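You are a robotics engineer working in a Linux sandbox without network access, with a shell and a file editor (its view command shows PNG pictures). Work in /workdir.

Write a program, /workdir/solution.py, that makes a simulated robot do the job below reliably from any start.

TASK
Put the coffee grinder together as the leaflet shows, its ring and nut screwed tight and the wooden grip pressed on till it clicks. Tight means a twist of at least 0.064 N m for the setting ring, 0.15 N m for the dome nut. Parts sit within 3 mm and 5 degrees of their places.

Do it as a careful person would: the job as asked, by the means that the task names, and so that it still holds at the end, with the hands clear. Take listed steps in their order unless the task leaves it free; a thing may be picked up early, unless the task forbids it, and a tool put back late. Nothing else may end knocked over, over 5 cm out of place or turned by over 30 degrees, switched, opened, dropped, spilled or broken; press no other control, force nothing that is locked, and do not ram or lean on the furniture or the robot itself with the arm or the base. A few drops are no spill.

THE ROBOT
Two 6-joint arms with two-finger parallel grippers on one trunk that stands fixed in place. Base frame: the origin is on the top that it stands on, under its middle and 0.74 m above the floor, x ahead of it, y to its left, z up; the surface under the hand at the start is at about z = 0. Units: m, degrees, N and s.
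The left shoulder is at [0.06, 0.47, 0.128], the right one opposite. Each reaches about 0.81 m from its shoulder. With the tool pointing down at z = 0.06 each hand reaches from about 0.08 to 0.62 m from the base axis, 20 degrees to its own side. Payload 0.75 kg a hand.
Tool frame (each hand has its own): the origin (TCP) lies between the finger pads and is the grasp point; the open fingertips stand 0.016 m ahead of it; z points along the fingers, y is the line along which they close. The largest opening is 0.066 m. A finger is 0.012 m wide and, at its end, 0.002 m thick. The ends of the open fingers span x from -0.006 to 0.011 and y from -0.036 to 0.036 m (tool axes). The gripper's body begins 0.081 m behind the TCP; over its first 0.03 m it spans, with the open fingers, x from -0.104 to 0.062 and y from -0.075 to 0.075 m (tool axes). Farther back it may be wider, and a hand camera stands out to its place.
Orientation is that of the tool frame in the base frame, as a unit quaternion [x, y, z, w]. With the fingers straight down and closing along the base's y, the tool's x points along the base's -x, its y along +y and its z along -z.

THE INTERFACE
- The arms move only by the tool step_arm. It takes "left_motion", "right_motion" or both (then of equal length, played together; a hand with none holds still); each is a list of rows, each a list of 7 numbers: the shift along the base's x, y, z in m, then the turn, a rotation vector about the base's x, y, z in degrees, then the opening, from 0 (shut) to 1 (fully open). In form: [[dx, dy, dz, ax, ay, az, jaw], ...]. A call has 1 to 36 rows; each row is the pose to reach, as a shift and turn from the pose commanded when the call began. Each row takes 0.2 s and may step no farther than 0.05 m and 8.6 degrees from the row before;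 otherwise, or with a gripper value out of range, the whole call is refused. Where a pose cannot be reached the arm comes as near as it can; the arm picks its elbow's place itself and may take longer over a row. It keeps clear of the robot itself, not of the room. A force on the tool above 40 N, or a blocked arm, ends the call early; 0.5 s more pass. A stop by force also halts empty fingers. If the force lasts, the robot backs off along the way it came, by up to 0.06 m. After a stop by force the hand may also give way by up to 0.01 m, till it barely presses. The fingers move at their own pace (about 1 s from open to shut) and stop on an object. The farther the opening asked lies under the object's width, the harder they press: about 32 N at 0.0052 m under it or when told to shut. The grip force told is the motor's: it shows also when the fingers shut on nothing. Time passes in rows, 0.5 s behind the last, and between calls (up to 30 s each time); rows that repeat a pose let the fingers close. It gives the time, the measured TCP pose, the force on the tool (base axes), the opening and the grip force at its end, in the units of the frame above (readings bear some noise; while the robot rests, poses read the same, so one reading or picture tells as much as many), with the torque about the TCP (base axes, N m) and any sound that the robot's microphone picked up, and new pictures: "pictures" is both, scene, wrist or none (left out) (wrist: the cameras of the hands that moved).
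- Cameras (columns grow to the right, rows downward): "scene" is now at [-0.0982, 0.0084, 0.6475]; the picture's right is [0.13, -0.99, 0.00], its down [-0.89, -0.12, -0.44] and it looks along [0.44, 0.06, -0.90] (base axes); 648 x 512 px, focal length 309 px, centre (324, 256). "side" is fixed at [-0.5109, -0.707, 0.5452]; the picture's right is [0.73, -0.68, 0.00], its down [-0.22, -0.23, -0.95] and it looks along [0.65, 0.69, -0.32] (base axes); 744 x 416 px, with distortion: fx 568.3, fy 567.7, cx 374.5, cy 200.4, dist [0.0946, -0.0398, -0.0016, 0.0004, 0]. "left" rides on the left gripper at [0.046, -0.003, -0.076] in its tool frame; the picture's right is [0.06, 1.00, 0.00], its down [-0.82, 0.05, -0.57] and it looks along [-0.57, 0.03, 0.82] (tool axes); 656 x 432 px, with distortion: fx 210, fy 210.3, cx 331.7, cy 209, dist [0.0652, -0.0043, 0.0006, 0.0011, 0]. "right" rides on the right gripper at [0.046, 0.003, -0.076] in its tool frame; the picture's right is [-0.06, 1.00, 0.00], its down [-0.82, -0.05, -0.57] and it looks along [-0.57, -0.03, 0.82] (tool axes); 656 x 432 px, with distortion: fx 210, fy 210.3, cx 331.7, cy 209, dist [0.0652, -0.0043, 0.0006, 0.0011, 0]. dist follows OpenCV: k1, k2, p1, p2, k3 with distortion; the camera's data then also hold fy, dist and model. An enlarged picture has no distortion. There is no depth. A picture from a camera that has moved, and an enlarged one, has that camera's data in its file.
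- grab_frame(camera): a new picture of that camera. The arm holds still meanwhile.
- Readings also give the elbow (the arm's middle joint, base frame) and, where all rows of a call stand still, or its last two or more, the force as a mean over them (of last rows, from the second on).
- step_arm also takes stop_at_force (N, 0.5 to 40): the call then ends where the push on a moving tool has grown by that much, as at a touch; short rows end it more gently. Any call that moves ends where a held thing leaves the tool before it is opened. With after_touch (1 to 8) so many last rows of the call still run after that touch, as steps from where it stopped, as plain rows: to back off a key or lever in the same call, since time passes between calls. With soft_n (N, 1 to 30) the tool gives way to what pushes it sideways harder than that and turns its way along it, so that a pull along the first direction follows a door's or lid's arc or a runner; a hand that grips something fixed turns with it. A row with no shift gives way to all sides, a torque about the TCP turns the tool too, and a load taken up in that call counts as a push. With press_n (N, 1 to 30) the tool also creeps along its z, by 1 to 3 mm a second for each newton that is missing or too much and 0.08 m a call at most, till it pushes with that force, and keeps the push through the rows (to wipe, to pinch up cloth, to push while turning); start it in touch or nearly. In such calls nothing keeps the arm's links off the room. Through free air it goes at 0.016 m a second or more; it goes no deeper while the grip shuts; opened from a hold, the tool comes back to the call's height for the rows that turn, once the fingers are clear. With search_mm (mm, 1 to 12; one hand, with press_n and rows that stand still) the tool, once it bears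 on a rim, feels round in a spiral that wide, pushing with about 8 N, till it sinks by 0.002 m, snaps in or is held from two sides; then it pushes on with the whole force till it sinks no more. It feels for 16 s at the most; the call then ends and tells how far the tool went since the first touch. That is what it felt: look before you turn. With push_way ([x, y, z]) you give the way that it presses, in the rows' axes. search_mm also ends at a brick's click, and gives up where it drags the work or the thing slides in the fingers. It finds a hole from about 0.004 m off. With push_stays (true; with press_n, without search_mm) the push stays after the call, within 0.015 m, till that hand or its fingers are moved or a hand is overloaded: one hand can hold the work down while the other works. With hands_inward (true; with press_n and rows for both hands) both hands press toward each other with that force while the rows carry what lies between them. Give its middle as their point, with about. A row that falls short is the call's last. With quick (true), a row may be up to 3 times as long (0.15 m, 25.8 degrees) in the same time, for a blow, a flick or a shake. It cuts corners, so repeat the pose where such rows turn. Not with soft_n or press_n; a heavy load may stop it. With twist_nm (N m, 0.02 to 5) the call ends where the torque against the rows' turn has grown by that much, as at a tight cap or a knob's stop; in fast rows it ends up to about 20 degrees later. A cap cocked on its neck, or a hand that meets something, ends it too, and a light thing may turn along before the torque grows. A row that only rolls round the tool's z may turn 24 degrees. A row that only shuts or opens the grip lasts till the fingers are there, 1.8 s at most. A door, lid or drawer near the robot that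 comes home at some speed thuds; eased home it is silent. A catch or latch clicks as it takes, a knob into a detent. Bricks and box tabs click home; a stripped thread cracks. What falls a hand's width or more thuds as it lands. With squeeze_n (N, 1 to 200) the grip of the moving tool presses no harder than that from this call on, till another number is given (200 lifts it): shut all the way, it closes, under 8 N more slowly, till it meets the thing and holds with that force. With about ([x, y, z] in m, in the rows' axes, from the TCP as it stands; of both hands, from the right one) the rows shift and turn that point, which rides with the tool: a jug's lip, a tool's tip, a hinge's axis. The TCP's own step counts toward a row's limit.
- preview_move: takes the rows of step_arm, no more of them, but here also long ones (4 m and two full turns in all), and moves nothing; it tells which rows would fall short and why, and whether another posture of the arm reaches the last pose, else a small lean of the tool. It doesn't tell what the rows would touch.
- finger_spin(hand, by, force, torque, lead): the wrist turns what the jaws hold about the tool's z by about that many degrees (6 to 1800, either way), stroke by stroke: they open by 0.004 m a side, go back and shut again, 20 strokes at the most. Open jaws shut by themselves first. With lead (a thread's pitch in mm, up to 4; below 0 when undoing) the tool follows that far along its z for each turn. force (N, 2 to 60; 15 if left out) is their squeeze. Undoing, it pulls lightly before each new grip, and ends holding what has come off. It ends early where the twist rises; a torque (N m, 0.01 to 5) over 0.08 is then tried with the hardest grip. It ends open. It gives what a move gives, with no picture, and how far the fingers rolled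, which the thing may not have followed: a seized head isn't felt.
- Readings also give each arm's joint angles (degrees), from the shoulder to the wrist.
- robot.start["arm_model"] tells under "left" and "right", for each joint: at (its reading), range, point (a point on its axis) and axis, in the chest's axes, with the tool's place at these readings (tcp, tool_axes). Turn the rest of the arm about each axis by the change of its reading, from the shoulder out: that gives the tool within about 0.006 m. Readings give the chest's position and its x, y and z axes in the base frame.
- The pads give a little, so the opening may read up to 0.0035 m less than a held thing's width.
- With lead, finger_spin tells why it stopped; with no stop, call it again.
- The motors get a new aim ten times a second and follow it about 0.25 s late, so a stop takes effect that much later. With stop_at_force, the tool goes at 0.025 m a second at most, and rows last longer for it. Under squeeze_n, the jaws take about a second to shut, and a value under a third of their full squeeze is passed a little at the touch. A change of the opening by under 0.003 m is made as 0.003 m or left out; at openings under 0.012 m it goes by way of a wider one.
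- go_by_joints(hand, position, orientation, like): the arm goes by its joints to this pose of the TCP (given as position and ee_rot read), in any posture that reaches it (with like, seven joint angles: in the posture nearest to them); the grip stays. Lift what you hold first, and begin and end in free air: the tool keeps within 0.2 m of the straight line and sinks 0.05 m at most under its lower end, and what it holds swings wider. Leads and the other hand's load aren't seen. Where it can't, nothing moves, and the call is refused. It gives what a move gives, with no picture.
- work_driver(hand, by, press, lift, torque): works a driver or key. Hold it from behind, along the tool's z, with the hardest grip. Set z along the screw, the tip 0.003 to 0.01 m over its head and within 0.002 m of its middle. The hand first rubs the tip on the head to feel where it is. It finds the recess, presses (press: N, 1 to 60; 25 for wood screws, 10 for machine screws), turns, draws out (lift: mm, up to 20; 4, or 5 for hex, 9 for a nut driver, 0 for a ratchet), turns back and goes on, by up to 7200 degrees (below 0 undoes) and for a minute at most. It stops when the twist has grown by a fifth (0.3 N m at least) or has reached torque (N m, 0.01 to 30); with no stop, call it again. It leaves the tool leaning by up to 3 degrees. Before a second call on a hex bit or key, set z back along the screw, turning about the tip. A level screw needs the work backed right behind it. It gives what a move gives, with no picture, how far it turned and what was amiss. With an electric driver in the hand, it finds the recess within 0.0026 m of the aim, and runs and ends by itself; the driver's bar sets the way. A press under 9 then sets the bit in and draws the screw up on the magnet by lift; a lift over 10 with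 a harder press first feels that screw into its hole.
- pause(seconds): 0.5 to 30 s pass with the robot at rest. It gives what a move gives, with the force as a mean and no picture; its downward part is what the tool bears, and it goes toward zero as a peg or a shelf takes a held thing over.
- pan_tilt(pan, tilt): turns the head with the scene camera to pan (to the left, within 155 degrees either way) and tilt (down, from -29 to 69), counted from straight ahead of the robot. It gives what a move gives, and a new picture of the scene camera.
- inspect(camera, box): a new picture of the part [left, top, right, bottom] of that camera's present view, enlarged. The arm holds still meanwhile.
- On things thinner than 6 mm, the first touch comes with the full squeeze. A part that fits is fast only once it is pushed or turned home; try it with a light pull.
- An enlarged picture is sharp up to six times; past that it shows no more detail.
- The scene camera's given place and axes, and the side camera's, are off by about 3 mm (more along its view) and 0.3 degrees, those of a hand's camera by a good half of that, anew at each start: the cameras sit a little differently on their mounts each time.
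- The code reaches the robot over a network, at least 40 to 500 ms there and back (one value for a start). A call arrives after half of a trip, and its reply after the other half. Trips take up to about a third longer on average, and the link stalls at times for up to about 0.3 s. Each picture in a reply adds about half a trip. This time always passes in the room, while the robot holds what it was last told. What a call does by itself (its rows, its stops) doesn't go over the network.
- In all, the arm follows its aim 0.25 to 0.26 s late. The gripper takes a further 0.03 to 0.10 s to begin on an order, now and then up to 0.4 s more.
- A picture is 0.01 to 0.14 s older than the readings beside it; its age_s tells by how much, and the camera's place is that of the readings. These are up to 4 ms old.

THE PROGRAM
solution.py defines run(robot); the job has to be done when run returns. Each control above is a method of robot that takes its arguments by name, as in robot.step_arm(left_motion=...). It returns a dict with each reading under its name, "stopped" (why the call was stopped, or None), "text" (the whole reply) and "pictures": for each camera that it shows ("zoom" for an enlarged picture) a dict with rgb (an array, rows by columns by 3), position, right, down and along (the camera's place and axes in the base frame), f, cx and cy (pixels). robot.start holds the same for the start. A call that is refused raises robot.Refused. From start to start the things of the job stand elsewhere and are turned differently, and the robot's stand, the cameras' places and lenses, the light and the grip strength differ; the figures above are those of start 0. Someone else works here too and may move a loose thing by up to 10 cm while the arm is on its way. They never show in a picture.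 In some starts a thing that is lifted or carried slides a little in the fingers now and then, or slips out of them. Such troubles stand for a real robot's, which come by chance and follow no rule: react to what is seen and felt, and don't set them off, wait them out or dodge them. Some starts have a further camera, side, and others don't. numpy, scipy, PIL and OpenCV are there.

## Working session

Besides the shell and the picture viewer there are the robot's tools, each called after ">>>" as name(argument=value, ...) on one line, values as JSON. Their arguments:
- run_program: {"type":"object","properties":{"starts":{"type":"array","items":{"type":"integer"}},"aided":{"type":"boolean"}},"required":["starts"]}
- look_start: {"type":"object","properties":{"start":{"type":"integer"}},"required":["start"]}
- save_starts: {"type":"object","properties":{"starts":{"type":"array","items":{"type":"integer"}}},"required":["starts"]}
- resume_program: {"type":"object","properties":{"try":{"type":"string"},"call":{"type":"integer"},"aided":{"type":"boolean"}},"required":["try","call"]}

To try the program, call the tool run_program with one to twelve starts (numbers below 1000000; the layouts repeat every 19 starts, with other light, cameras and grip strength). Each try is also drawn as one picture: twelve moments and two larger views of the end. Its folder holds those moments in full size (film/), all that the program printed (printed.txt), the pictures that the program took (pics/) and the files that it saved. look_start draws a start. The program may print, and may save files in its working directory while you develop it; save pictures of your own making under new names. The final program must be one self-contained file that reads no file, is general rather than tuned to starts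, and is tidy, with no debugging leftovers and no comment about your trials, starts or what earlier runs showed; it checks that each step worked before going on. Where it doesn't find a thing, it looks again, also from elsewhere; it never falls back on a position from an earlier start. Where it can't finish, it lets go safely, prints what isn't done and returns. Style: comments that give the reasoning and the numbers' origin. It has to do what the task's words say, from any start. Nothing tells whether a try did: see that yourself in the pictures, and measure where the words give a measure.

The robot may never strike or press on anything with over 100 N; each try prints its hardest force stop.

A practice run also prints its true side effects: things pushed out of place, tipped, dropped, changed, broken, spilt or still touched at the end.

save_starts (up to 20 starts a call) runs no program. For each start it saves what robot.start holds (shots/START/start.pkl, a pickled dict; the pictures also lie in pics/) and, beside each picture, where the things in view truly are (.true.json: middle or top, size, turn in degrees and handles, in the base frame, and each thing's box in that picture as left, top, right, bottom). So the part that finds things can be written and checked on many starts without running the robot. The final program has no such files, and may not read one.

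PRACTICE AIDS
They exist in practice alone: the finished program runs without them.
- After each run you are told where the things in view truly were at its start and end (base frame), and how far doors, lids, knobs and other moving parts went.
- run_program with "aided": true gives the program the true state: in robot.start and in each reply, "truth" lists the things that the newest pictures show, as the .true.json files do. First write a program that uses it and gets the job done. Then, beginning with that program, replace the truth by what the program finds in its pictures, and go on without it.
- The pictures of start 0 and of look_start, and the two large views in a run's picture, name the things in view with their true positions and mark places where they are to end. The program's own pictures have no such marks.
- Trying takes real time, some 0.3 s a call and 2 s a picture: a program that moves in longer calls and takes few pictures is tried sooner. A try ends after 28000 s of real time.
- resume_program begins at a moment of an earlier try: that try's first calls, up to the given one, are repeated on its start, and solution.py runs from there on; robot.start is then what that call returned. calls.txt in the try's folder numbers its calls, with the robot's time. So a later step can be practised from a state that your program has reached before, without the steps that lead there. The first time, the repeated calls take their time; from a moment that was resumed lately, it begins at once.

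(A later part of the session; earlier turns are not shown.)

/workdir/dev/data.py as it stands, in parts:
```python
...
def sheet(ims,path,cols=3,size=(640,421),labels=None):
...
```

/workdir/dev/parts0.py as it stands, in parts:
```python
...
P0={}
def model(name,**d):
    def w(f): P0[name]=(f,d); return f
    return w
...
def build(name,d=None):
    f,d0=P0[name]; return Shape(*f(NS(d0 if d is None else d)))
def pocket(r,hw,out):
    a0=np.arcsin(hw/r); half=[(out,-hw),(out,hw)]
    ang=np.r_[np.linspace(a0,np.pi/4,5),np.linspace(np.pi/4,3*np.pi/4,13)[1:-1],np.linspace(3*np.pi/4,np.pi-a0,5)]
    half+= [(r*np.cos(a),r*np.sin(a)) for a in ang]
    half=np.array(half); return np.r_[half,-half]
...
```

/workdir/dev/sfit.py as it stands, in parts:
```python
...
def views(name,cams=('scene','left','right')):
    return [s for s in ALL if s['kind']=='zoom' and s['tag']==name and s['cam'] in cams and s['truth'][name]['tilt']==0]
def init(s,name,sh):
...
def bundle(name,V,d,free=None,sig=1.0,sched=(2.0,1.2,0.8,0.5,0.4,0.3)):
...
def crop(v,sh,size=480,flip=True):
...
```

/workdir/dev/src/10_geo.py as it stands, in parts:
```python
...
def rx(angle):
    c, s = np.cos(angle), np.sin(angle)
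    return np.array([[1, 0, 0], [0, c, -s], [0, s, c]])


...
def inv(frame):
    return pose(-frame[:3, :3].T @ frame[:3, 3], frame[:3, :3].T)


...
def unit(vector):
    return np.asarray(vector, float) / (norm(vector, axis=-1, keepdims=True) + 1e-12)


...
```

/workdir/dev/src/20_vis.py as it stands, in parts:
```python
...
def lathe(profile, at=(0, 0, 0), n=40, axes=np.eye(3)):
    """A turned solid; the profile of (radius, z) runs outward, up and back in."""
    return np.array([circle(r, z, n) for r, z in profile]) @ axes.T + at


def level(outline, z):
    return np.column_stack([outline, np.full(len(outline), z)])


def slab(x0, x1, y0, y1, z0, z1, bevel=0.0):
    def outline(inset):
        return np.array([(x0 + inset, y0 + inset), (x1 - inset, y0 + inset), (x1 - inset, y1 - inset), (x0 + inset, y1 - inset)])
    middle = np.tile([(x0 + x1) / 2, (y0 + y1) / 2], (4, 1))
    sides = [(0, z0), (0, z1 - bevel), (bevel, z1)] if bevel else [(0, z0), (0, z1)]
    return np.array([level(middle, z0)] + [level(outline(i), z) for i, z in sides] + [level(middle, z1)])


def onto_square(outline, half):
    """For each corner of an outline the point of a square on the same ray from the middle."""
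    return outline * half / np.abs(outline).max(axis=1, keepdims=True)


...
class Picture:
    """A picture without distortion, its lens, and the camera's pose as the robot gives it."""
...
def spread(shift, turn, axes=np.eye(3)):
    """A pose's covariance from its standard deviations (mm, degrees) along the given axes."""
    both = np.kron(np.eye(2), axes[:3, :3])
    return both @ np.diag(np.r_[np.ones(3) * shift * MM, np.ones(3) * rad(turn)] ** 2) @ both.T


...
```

```bash
cd /workdir/dev; cut -c1-260 ../runs/015_start3/log.txt
```

```text
[0|0] left 74 [ 74.  -11.8 125.3   0.   66.5  -0. ] every row is in reach
[0|0] left 76 [ 76.  -11.8 125.3   0.   66.5  -0. ] every row is in reach
[0|0] left 77 [ 77.  -11.8 125.3  -0.   66.5  -0. ] every row is in reach
[0|0] left 78 [ 78.  -11.8 125.3  -0.   66.5   0. ]  the arm would meet the robot's body; short by 0.004 m and 1.0 degrees; no clear posture reaches the last pose from here; it does with the tool turned by [-3.0, 15.0, 0.0] degrees about the base axes)
[0|0] left 79 [ 79.  -11.8 125.3   0.   66.5   0. ]  the arm would meet the robot's body; short by 0.011 m and 3.0 degrees; no clear posture reaches the last pose from here; it does with the tool turned by [-3.0, 15.0, 0.0] degrees about the base axes)
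[0|0] left 82 [ 82.  -11.8 125.3  -0.   66.5   0. ] : the arm would meet the robot's body; short by 0.03 m and 9.0 degrees; no clear posture reaches the last pose from here; it does with the tool turned by [-2.0, 15.0, 0.0] degrees about the base axes)
[0|0] left 86 [ 86.  -11.8 125.3  -0.   66.5   0. ] the arm would meet the robot's body; short by 0.055 m and 16.0 degrees; no clear posture reaches the last pose from here; it does with the tool turned by [-1.0, 15.0, 0.0] degrees about the base axes)
[0|0] left 90 [ 90.  -11.8 125.3   0.   66.5  -0. ]  the arm would meet the robot's body; short by 0.078 m and 22.0 degrees; no clear posture reaches the last pose from here; it does with the tool turned by [0.0, 30.0, 0.0] degrees about the base axes)
[0|0] left 95 [ 95.  -11.8 125.3  -0.   66.5   0. ]  the arm would meet the robot's body; short by 0.104 m and 30.0 degrees; no clear posture reaches the last pose from here; it does with the tool turned by [3.0, 30.0, 0.0] degrees about the base axes)
[0|0] left 100 [100.  -11.8 125.3   0.   66.5   0. ] left hand would fall short: row 1 (row 1: the arm would meet the robot's body; short by 0.129 m and 36.0 degrees; no clear posture reaches the last pose from here)
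[0|0] left 110 [110.  -11.8 125.3   0.   66.5   0. ] left hand would fall short: row 1 (row 1: the arm would meet the robot's body; short by 0.177 m and 48.0 degrees; no clear posture reaches the last pose from here)
[0|0] left 130 [130.  -11.8 125.3   0.   66.5  -0. ] left hand would fall short: row 1 (row 1: the arm would meet the robot's body; short by 0.262 m and 70.0 degrees; no clear posture reaches the last pose from here)
[0|0] right 74 [ 74.  -11.8 125.3   0.   66.5  -0. ] every row is in reach
[0|0] right 76 [ 76.  -11.8 125.3   0.   66.5  -0. ] every row is in reach
[0|0] right 77 [ 77.  -11.8 125.3  -0.   66.5  -0. ] every row is in reach
[0|0] right 78 [ 78.  -11.8 125.3  -0.   66.5   0. ]  the arm would meet the robot's body; short by 0.004 m and 1.0 degrees; no clear posture reaches the last pose from here; it does with the tool turned by [-8.0, 13.0, 0.0] degrees about the base axes)
[0|0] right 79 [ 79.  -11.8 125.3   0.   66.5   0. ]  the arm would meet the robot's body; short by 0.012 m and 4.0 degrees; no clear posture reaches the last pose from here; it does with the tool turned by [-8.0, 12.0, 0.0] degrees about the base axes)
[0|0] right 82 [ 82.  -11.8 125.3  -0.   66.5   0. ] : the arm would meet the robot's body; short by 0.03 m and 9.0 degrees; no clear posture reaches the last pose from here; it does with the tool turned by [-9.0, 12.0, 0.0] degrees about the base axes)
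[0|0] right 86 [ 86.  -11.8 125.3  -0.   66.5   0. ]  the arm would meet the robot's body; short by 0.053 m and 17.0 degrees; no clear posture reaches the last pose from here; it does with the tool turned by [1.0, 15.0, 0.0] degrees about the base axes)
[0|0] right 90 [ 90.  -11.8 125.3   0.   66.5  -0. ]  the arm would meet the robot's body; short by 0.075 m and 23.0 degrees; no clear posture reaches the last pose from here; it does with the tool turned by [0.0, 30.0, 0.0] degrees about the base axes)
[0|0] right 95 [ 95.  -11.8 125.3  -0.   66.5   0. ] : the arm would meet the robot's body; short by 0.1 m and 31.0 degrees; no clear posture reaches the last pose from here; it does with the tool turned by [-3.0, 30.0, 0.0] degrees about the base axes)
[0|0] right 100 [100.  -11.8 125.3   0.   66.5   0. ] right hand would fall short: row 1 (row 1: the arm would meet the robot's body; short by 0.125 m and 38.0 degrees; no clear posture reaches the last pose from here)
[0|0] right 110 [110.  -11.8 125.3   0.   66.5   0. ] right hand would fall short: row 1 (row 1: the arm would meet the robot's body; short by 0.17 m and 50.0 degrees; no clear posture reaches the last pose from here)
[0|0] right 130 [130.  -11.8 125.3   0.   66.5  -0. ] right hand would fall short: row 1 (row 1: the arm would meet the robot's body; short by 0.251 m and 72.0 degrees; no clear posture reaches the last pose from here)
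[0|0] refused it found no way there; nothing moved
[0|0] refused it found no way there; nothing moved
```

```bash
cd /workdir/dev; sed -n '1,/===== drawer/p' ../runs/012_start44/log.txt | cut -c1-150; cat parts0.py | head -70
```

```text
[1|0]   fit left fingers 0.94 chi 0 sd 0.0 d [-0.7 -1.9 -0.5] [ 0.  -0.   0.1] f0001_1_l_fingers.jpg
[4|7]   move l n=23 at [233.5 676.6 278.3] miss [-0.1 -0.2  0.3] [ 0.2 -0.1  0.2] F [-0.6, 0.6, -1.6] w 66.0
[5|7]   fit right fingers 0.91 chi 0 sd 0.0 d [1.5 0.7 0.3] [0.  0.1 0. ] f0005_2_r_fingers.jpg
[7|13]   move r n=18 at [ 233.3 -676.6  278.8] miss [-0.3  0.2  0.8] [-0.  -0.1  0.1] F [0.8, -0.8, -0.5] w 66.0
[9|14]   fit scene grinder body 0.77 chi 0 sd 4.4 d [-1.5 -0.4 -1.7] [-0.  -0.1  0. ] f0009_3_s_body.jpg
[11|21]   move l n=24 at [258.7  33.1 145.9] miss [-1.3 -0.3 -0.4] [ 0.2  0.  -0.2] F [-0.8, 1.9, -1.1] w 66.0
[12|21]   fit left grinder body 0.88 chi 0 sd 19.1 d [-4.1  4.6  2.6] [-0.8  0.6 -0.6] f0012_4_l_body.jpg
[13|25]   move l n=14 at [268.   17.6 149.9] miss [ 0.9 -0.4 -0.1] [0.  0.1 0.1] F [1.4, -5.6, 1.8] w 66.0
[14|25]   fit left grinder body 0.95 chi 1 sd 1.2 d [0.4 0.5 0.9] [-0.2  0.  -0.1] f0014_5_l_body.jpg
[16|32]   move l n=25 at [267.   17.4 148.2] miss [-0.1 -0.6 -1.8] [ 0.  -0.  -0.3] F [2.4, -6.0, 1.5] w 66.0
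[17|32]   fit left grinder body 0.92 chi 1 sd 0.7 d [ 0.  -0.  -0.3] [-0.1  0.  -0. ] f0017_6_l_body.jpg
[19|40]   move l n=29 at [232.5 675.2 278.5] miss [-1.1 -1.6  0.5] [-0.   0.1  0.2] F [-0.9, -1.6, -1.9] w 66.0
[21|47]   move r n=27 at [259.5   3.1 147.1] miss [-0.9  0.6  0.8] [ 0.2 -0.1  0.2] F [1.3, 2.3, 1.4] w 66.0
[22|47]   fit right grinder body 0.11 chi 1 sd 19.2 d [ 3.1 -0.4  3.3] [-0.9 -0.7  2.3] f0022_7_r_body.jpg
[23|51]   move r n=14 at [266.7  18.6 147.6] miss [-0.3  0.7 -2.4] [-0.3  0.2  0. ] F [0.9, 3.5, 0.2] w 66.0
[24|51]   fit right grinder body 0.29 chi 17 sd 19.8 d [-56.4 -18.7 -32.9] [ 3.2 -5.4 -4. ] f0024_8_r_body.jpg
[26|58]   move r n=25 at [267.5  16.9 149.1] miss [ 0.5 -1.1 -0.9] [ 0.   0.1 -0.2] F [-1.7, -6.6, -3.3] w 66.0
[27|58]   fit right grinder body 0.55 chi 18 sd 19.9 d [55.9 24.2  8.8] [1.2 5.1 4.7] f0027_9_r_body.jpg
[29|66]   move r n=27 at [ 235.3 -676.9  278.3] miss [ 1.8 -0.   0.3] [ 0.1 -0.   0.2] F [3.0, -2.3, 3.2] w 66.0
[29|66] left dq [-0.16 -0.06  0.34  0.39  0.54 -1.22] base [3.54 0.5  0.11] cam [-1.79  0.68 -0.7 ] sd [4.13 1.57 1.  ] [0.18 0.18 0.28] trim [ 0.14  
[29|66] right dq [ 0.73  0.12  0.21 -0.67  6.52 -0.3 ] base [-27.83  -1.48  -0.64] cam [ 0.89 -1.36  0.14] sd [5.85 5.15 1.66] [0.45 0.57 0.36] trim [
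[29|66] checkpoint cal
[29|66] ===== drawer
from vis import *
P0={}
def model(name,**d):
    def w(f): P0[name]=(f,d); return f
    return w
class NS(dict):
    __getattr__=dict.__getitem__
def build(name,d=None):
    f,d0=P0[name]; return Shape(*f(NS(d0 if d is None else d)))
def pocket(r,hw,out):
    a0=np.arcsin(hw/r); half=[(out,-hw),(out,hw)]
    ang=np.r_[np.linspace(a0,np.pi/4,5),np.linspace(np.pi/4,3*np.pi/4,13)[1:-1],np.linspace(3*np.pi/4,np.pi-a0,5)]
    half+= [(r*np.cos(a),r*np.sin(a)) for a in ang]
    half=np.array(half); return np.r_[half,-half]
@model('grinder body',pl=59.8,plh=10,w=50,top=56,z0=74,z1=88,r=24,hw=5,out=31,fl=74,br=12,bh=6.2,py=40,pr=3,ph=97.5,ow=27,oh=48)
def _(p):
    o=pocket(p.r,p.hw,p.out); sq=onto_square(o,p.top); c=o*0
    top=np.array([level(onto_square(o,40),p.z0),level(sq,p.z0),level(sq,p.z1),level(o,p.z1),level(o,p.fl),level(c,p.fl)])
    pin=[(0,p.z1),(p.pr,p.z1),(p.pr,p.ph-3),(p.pr*0.55,p.ph),(0,p.ph)]
    return [slab(-p.pl,p.pl,-p.pl,p.pl,0,p.plh,0),top,
      slab(-p.w,-p.ow,-p.w,p.w,p.plh,p.oh),slab(p.ow,p.w,-p.w,p.w,p.plh,p.oh),slab(-p.ow-1,p.ow+1,35,p.w-.01,p.plh-1,p.oh+1),slab(-p.w,p.w,-p.w,p.w,p.oh,p.fl-1),
      lathe([(p.br,p.fl),(p.br,p.fl+0.2),(p.bh,p.fl+0.2),(p.bh,p.fl)],n=24),lathe(pin,(0,p.py,0),12),lathe(pin,(0,-p.py,0),12)]
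@model('grounds drawer',w=25,yb=56.5,yf=-28,h=36,t=3.2,fw=29.8,ft=6.7,fh=40,kz=22,kr=9,sr=2.9,k0=-44,k1=-56,fl=5)
def _(p):
    def rect(i): return np.array([(-p.w+i,p.yf+i),(p.w-i,p.yf+i),(p.w-i,p.yb-i),(-p.w+i,p.yb-i)])
    c=rect(0)*0
    box=np.array([level(c,0),level(rect(0),0),level(rect(0),p.h),level(rect(p.t),p.h),level(rect(p.t),p.fl),level(c,p.fl)])
    knob=lathe([(0,-p.yf+p.ft),(p.sr,-p.yf+p.ft),(p.sr,-p.k0-2),(p.kr,-p.k0+1),(p.kr,-p.k1-2),(p.kr-3,-p.k1),(0,-p.k1)],(0,0,p.kz),20,rx(np.pi/2))
    return [box,slab(-p.fw,p.fw,p.yf-p.ft,p.yf,0,p.fh),knob]
@model('ring burr',R=23,r=16.9,h=24,c=1.0,lx=29.4,lw=3.7,lh=8.3,l0=0.2)
def _(p):
    return [lathe([(p.r,0),(p.R-p.c,0),(p.R,p.c),(p.R,p.h-p.c),(p.R-p.c,p.h),(p.r,p.h),(p.r,0)]),slab(22,p.lx,-p.lw,p.lw,p.l0,p.lh),slab(-p.lx,-22,-p.lw,p.lw,p.l0,p.lh)]
@model('burr shaft',fr=4.5,z1=20,cr=14.85,z2=21.5,z3=42,ct=8.5,r=4.95,z4=117,s=3.4,z5=124,tr=2.95,top=134,tc=1)
def _(p):
    return [lathe([(0,0),(p.fr,0),(p.fr,p.z1),(p.cr,p.z1),(p.cr,p.z2),(p.ct,p.z3),(p.r,p.z3),(p.r,p.z4-1),(p.r-1,p.z4),(0,p.z4)],n=24),slab(-p.s,p.s,-p.s,p.s,p.z4,p.z5),
      lathe([(0,p.z5),(p.tr,p.z5),(p.tr,p.top-p.tc),(p.tr-p.tc,p.top),(0,p.top)],n=20)]
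@model('spring',R=8,r=6.4,h=23.5)
def _(p):
    return [lathe([(p.r,0),(p.R,0),(p.R,p.h),(p.r,p.h),(p.r,0)],n=28)]
@model('copper hopper',fr=28,fi=24.1,fh=11,R=46.9,Ri=45.1,h=46,rm=37,zm=21.4,hr=10.8,hz=52,sr=7.1,si=5.4,top=60,bw=4.8,bl=43.4,bz=44.8,er=8,ei=3.6,eh=2.6,ey=40,hb=32,nw=5,bt=6.2,rb=24)
def _(p):
    eye=[(p.ei,0),(p.er,0),(p.er,p.eh),(p.ei,p.eh),(p.ei,0)]
    return [lathe([(p.fi,0),(p.fr,0),(p.fr,p.fh),(p.rm,p.zm),(p.R,p.h-2),(p.R,p.h),(p.Ri,p.h),(p.rm-2,p.zm),(p.rb,p.fh),(p.fi,p.fh-1),(p.fi,0)],n=48),
      lathe([(p.si,p.hb),(p.hr,p.hb),(p.hr,p.hz),(p.sr,p.hz),(p.sr,p.top),(p.si,p.top),(p.si,p.hb)],n=28),slab(9,p.bl,-p.bw,p.bw,p.bz-p.bt,p.bz),slab(-p.bl,-9,-p.bw,p.bw,p.bz-p.bt,p.bz),
      lathe(eye,(0,p.ey,0),20),lathe(eye,(0,-p.ey,0),20),slab(-p.nw,p.nw,26,p.ey-5,0,p.eh),slab(-p.nw,p.nw,-p.ey+5,-26,0,p.eh)]
@model('setting ring',R=15.5,h1=10.2,R2=12.9,h=13,r=5.95)
def _(p):
    return [lathe([(7.5,0),(p.R,0),(p.R,p.h1),(p.R2,p.h1),(p.R2,p.h),(p.r,p.h),(p.r,p.h-2.5),(7.5,p.h-3),(7.5,0)],n=32)]
@model('star washer',R=11.3,r=5.96,h=4,T=14.1,tw=1.66)
def _(p):
    return [lathe([(p.r,0),(p.R,0),(p.R,p.h),(p.r,p.h),(p.r,0)],n=32)]+[slab(p.R-0.3,p.T,-p.tw,p.tw,0,p.h)@rz(k*np.pi/4).T for k in range(8)]
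@model('spacer',R=9,r=5.5,h=13,c=0.8,c2=0.4)
def _(p):
    return [lathe([(p.r+p.c,0),(p.R,0),(p.R,p.h-p.c2),(p.R-p.c2,p.h),(p.r+p.c,p.h),(p.r,p.h-p.c),(p.r,p.c),(p.r+p.c,0)],n=32)]
@model('crank',R=12,s=3.9,h=8,bw=5.5,b0=0.3,b1=7.8,L=85,R2=10.8,h2=7.9,pr=3.4,ph=24.8,z2=0.)
def _(p):
    o=circle(p.R,0,32)[:,:2]; sq=onto_square(o,p.s)
    return [np.array([level(sq,0),level(o,0),level(o,p.h),level(sq,p.h),level(sq,0)]),slab(10,p.L-9,-p.bw,p.bw,p.b0,p.b1),
      lathe([(0,p.z2),(p.R2,p.z2),(p.R2,p.h2),(0,p.h2)],(p.L,0,0),32),lathe([(0,p.h2),(p.pr,p.h2),(p.pr,p.ph-1.5),(p.pr-1,p.ph),(0,p.ph)],(p.L,0,0),16)]
@model('dome nut',R=12.7,h1=10,r1=9,z1=14,r2=6,z2=17.3,h=19,r0=9.8,r3=11.3,z3=10.5)
def _(p):
    return [lathe([(0,0),(p.R,0),(p.R,p.h1),(p.r3,p.z3),(p.r0,p.z3+0.5),(p.r1,p.z1),(p.r2,p.z2),(0,p.h)],n=32)]
@model('wooden grip',r0=9,z0=1,r1=8.5,z1=10,R=15.5,z2=22,z3=29,r4=11,z4=34,h=36,r5=6)
def _(p):
    return [lathe([(0,0),(p.r0,0),(p.r1,p.z1),(p.R,p.z2),(p.R,p.z3),(p.r4,p.z4),(p.r5,p.h),(0,p.h)],n=32)]
@model('parts board',w=54.8,l=109.7,h=8,sx=25,sy=80,sr=14.7,sh=28,wx=-30,wy=20,px=-30,py=80,pr=4.5,ph=20,b1=-3,b2=-80,bx0=10,bx1=40,bw=4,bh=16)
def _(p):
    return [slab(-p.w,p.w,-p.l,p.l,0,p.h),lathe([(0,p.h),(p.sr,p.h),(p.sr,p.sh),(0,p.sh)],(p.sx,p.sy,0),24),lathe([(0,p.h),(p.pr,p.h),(p.pr,p.ph),(0,p.ph)],(p.px,p.py,0),16),
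      slab(p.bx0,p.bx1,p.b1-p.bw,p.b1+p.bw,p.h,p.bh),slab(p.bx0,p.bx1,p.b2-p.bw,p.b2+p.bw,p.h,p.bh)]
def true_pose(t,shape):
```

```bash
cd /workdir/dev; cat > nfit.py <<'EOF'
# shape fits from the fits.pkl of runs:  nfit.py name k=v ... [runs=012,013]
from sfit import *
import glob
def load(runs):
    R=[]
    for r in runs:
        for f in sorted(glob.glob(f'/workdir/runs/{r}*/fits.pkl')):
            with open(f,'rb') as h:
                while True:
                    try: e=pickle.load(h)
                    except EOFError: break
                    e['run']=f.split('/')[-2]; R.append(e)
    return R
def picture(e):
    p=Picture.__new__(Picture); p.rgb=cv2.imdecode(np.frombuffer(e['jpg'],np.uint8),1); p.f,p.centre=e['f'],e['centre']; p.size=np.array(p.rgb.shape[1::-1]); p._slopes,p._shrunk,p._maps={},{},None
    return p
def newviews(name,runs,least=0.45,held=False):
    return [dict(pic=picture(e),T0=e['frame'],T=e['frame'],cov=spread(1.5,0.7),sc=e['score'],s=dict(cam='scene' if '_s_' in e['name'] else 'left'),e=e) for e in load(runs) if e['part']==name and e['score']>least and (held or not e['held'])]
EOF
cat > t1.py <<'EOF'
from nfit import *
@model('grounds drawer',w=27,yb=56.5,yf=-28,h=34,t=4,fw=30,ft=6.7,fh=41,f0=0,kz=20,kr=9,sr=2.9,k0=-44,k1=-56,fl=4,b=0.8,b0=0.,tb=4)
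def _(p):
    def rect(i,j=None): j=i if j is None else j; return np.array([(-p.w+i,p.yf+j),(p.w-i,p.yf+j),(p.w-i,p.yb-j),(-p.w+i,p.yb-j)])
    c=rect(0)*0
    box=np.array([level(c,p.b0),level(rect(0),p.b0),level(rect(0),p.h),level(rect(p.t,p.tb),p.h),level(rect(p.t,p.tb),p.fl),level(c,p.fl)])
    knob=lathe([(0,-p.yf+p.ft),(p.sr,-p.yf+p.ft),(p.sr,-p.k0-2),(p.kr,-p.k0+1),(p.kr,-p.k1-2),(p.kr-3,-p.k1),(0,-p.k1)],(0,0,p.kz),20,rx(np.pi/2))
    return [box,slab(-p.fw,p.fw,p.yf-p.ft,p.yf,p.f0,p.fh),knob]
name='grounds drawer'; d=dict(P0[name][1]); sh=build(name,d)
V=[v for v in (init(s,name,sh) for s in views(name)) if v]; print(len(V))
V+=newviews(name,['012'])[::2]
d=bundle(name,V,d,sig=2,sched=(3,2,1.5,1,0.7,0.5)); sh=build(name,d)
a=[v for v in V if v['s']['cam']=='scene']; b=[v for v in V if v['s']['cam']!='scene']
sheet([crop(v,sh,600) for v in a[:4]+b[-2:]],'../pics/a.png',3,(600,600))
EOF
python3 t1.py
```

```text
12
grounds drawer w=26.84,yb=57.96?,yf=-28.27?,h=32.84?,t=3.31,fw=29.43,ft=6.57,fh=39.41?,f0=-1.26?,kz=20.82?,kr=8.58,sr=3.82,k0=-44.92?,k1=-55.20?,fl=2.23?,b=0.80?,b0=-0.48?,tb=4.18
   scores [0.83 0.71 0.82 0.75 0.78 0.79 0.88 0.72 0.83 0.37 0.82 0.73 0.78 0.78 0.83] depth [ -1.  -1.   3.   4.  -2.  -4.  -1.  -3.  -2. -19.  -1.   1.   1.   1.   1.]
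```

View /workdir/pics/a.png

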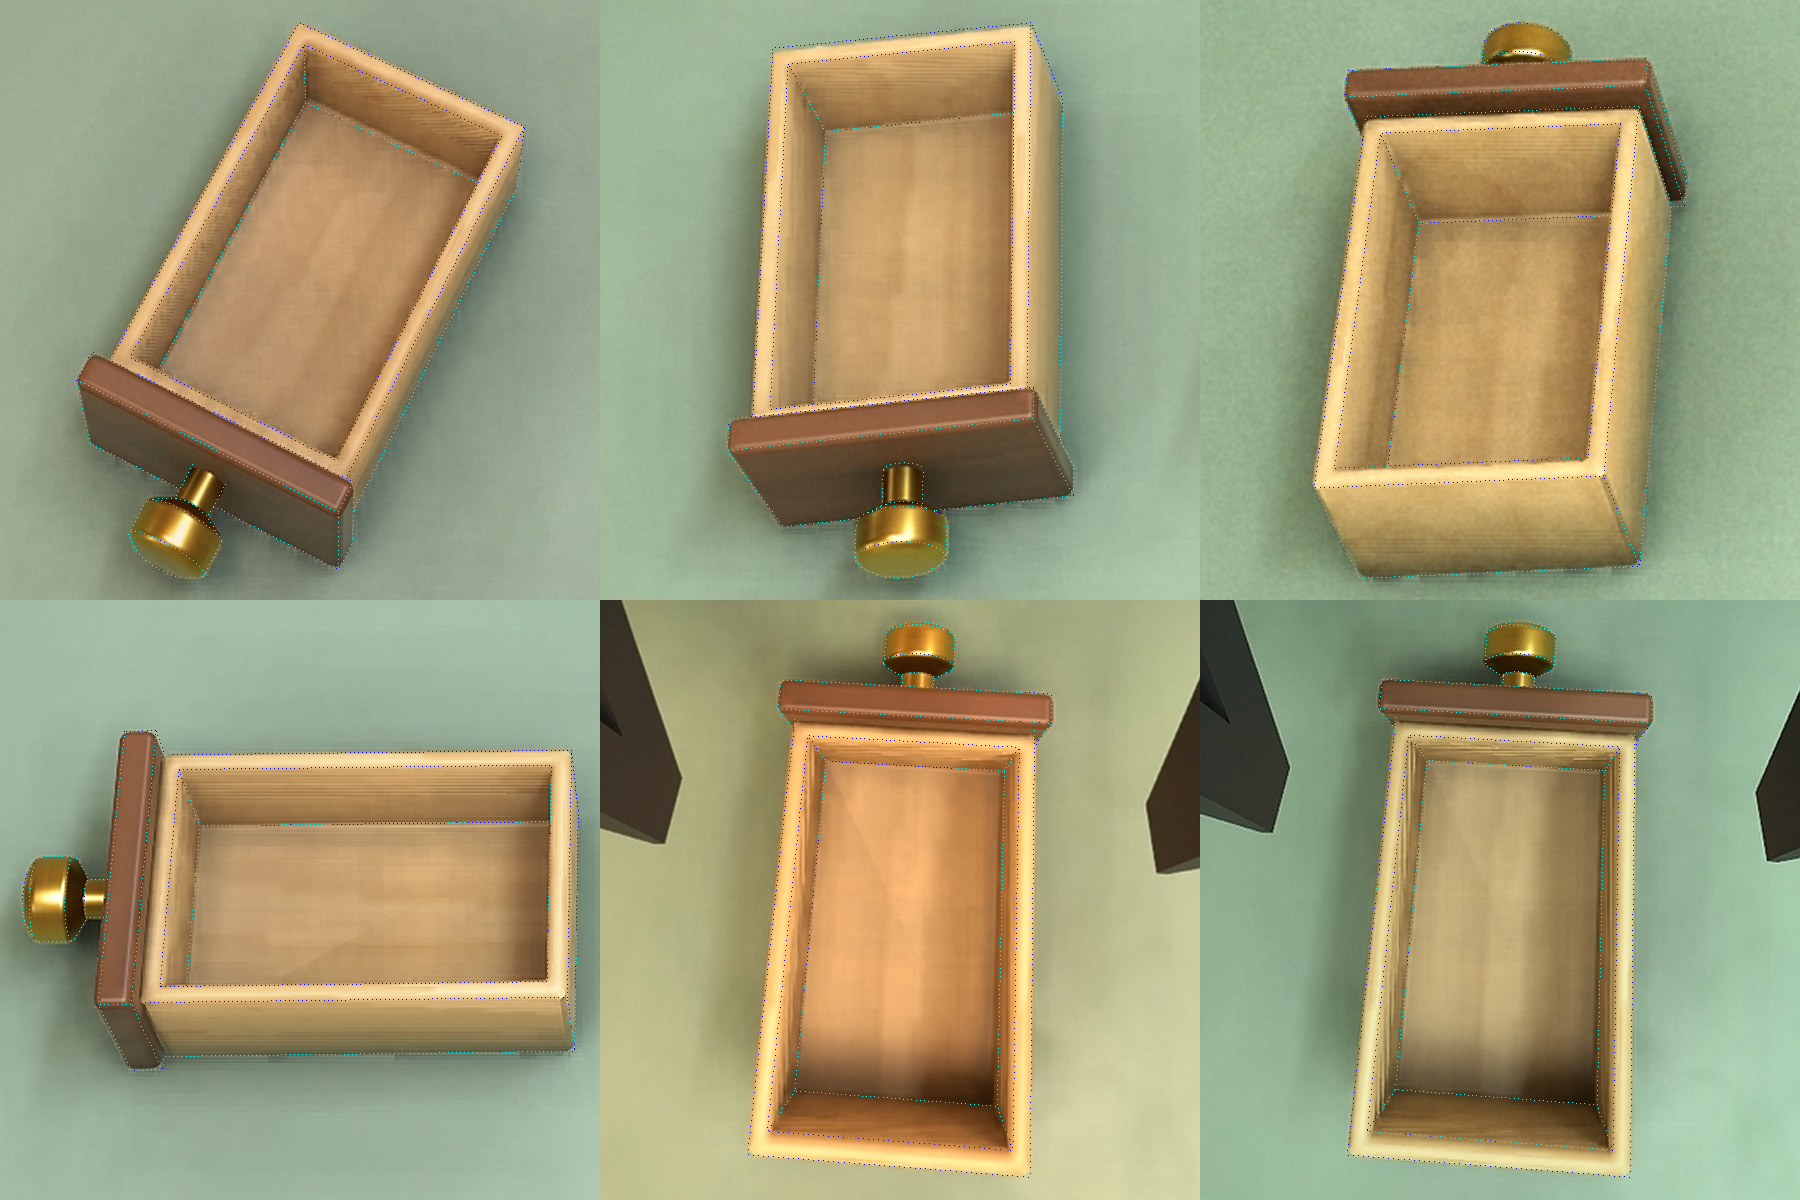

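```bash
cd /workdir/dev; cat > t1.py <<'EOF'
from nfit import *
@model('grinder body',pl=59.8,plh=10,w=50,top=56,z0=76,z1=88,r=24,hw=5,out=31,fl=74,br=12,bh=6.2,py=40,pr=3,ph=97.5,ow=28.5,oh=47,pb=1.0,lw=25,l0=55,l1=68)
def _(p):
    o=pocket(p.r,p.hw,p.out); sq=onto_square(o,p.top); c=o*0
    top=np.array([level(onto_square(o,40),p.z0),level(sq,p.z0),level(sq,p.z1),level(o,p.z1),level(o,p.fl),level(c,p.fl)])
    pin=[(0,p.z1),(p.pr,p.z1),(p.pr,p.ph-3),(p.pr*0.55,p.ph),(0,p.ph)]
    return [slab(-p.pl,p.pl,-p.pl,p.pl,0,p.plh,0),top,
      slab(-p.w,-p.ow,-p.w,p.w,p.plh,p.oh),slab(p.ow,p.w,-p.w,p.w,p.plh,p.oh),slab(-p.ow-1,p.ow+1,38,p.w-.01,p.plh-1,p.oh+1),slab(-p.w,p.w,-p.w,p.w,p.oh,p.fl-0.5),
      lathe([(p.br,p.fl),(p.br,p.fl+0.2),(p.bh,p.fl+0.2),(p.bh,p.fl)],n=24),lathe(pin,(0,p.py,0),12),lathe(pin,(0,-p.py,0),12),slab(-p.lw,p.lw,-p.w-0.3,-p.w+1,p.l0,p.l1)]
name='grinder body'; d=dict(P0[name][1]); sh=build(name,d)
V=[v for v in (init(s,name,sh) for s in views(name)) if v and v['sc']>0.6]; print(len(V))
V+=newviews(name,['012'],0.7)[::2]
d=bundle(name,V,d,sig=2,sched=(3,2,1.5,1,0.7,0.5)); sh=build(name,d)
V.sort(key=lambda v:unit(inv(v['T'])[:3,3])[1])
sheet([crop(v,sh,800) for v in V[:2]],'../pics/a.png',2,(800,800))
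EOF
python3 t1.py
```

```text
15
grinder body pl=60.02,plh=9.14,w=48.31,top=56.36,z0=72.18,z1=85.90,r=24.10,hw=5.01,out=31.12,fl=72.12,br=11.97,bh=6.22,py=40.38,pr=3.05,ph=95.25,ow=28.32,oh=44.83,pb=1.00?,lw=25.25,l0=50.64,l1=68.00?
   scores [0.89 0.81 0.8  0.92 0.84 0.92 0.83 0.93 0.81 0.79 0.88 0.86 0.86 0.84 0.79 0.91 0.92 0.87 0.9  0.9  0.9  0.93 0.93 0.89] depth [ 3. -2. -1.  9.  3. -0. -4.  5. -3. -1.  3. -7. -1.  4.  0.  0. -1. -1. -1. -1. -1. -1. -1. -1.]
```

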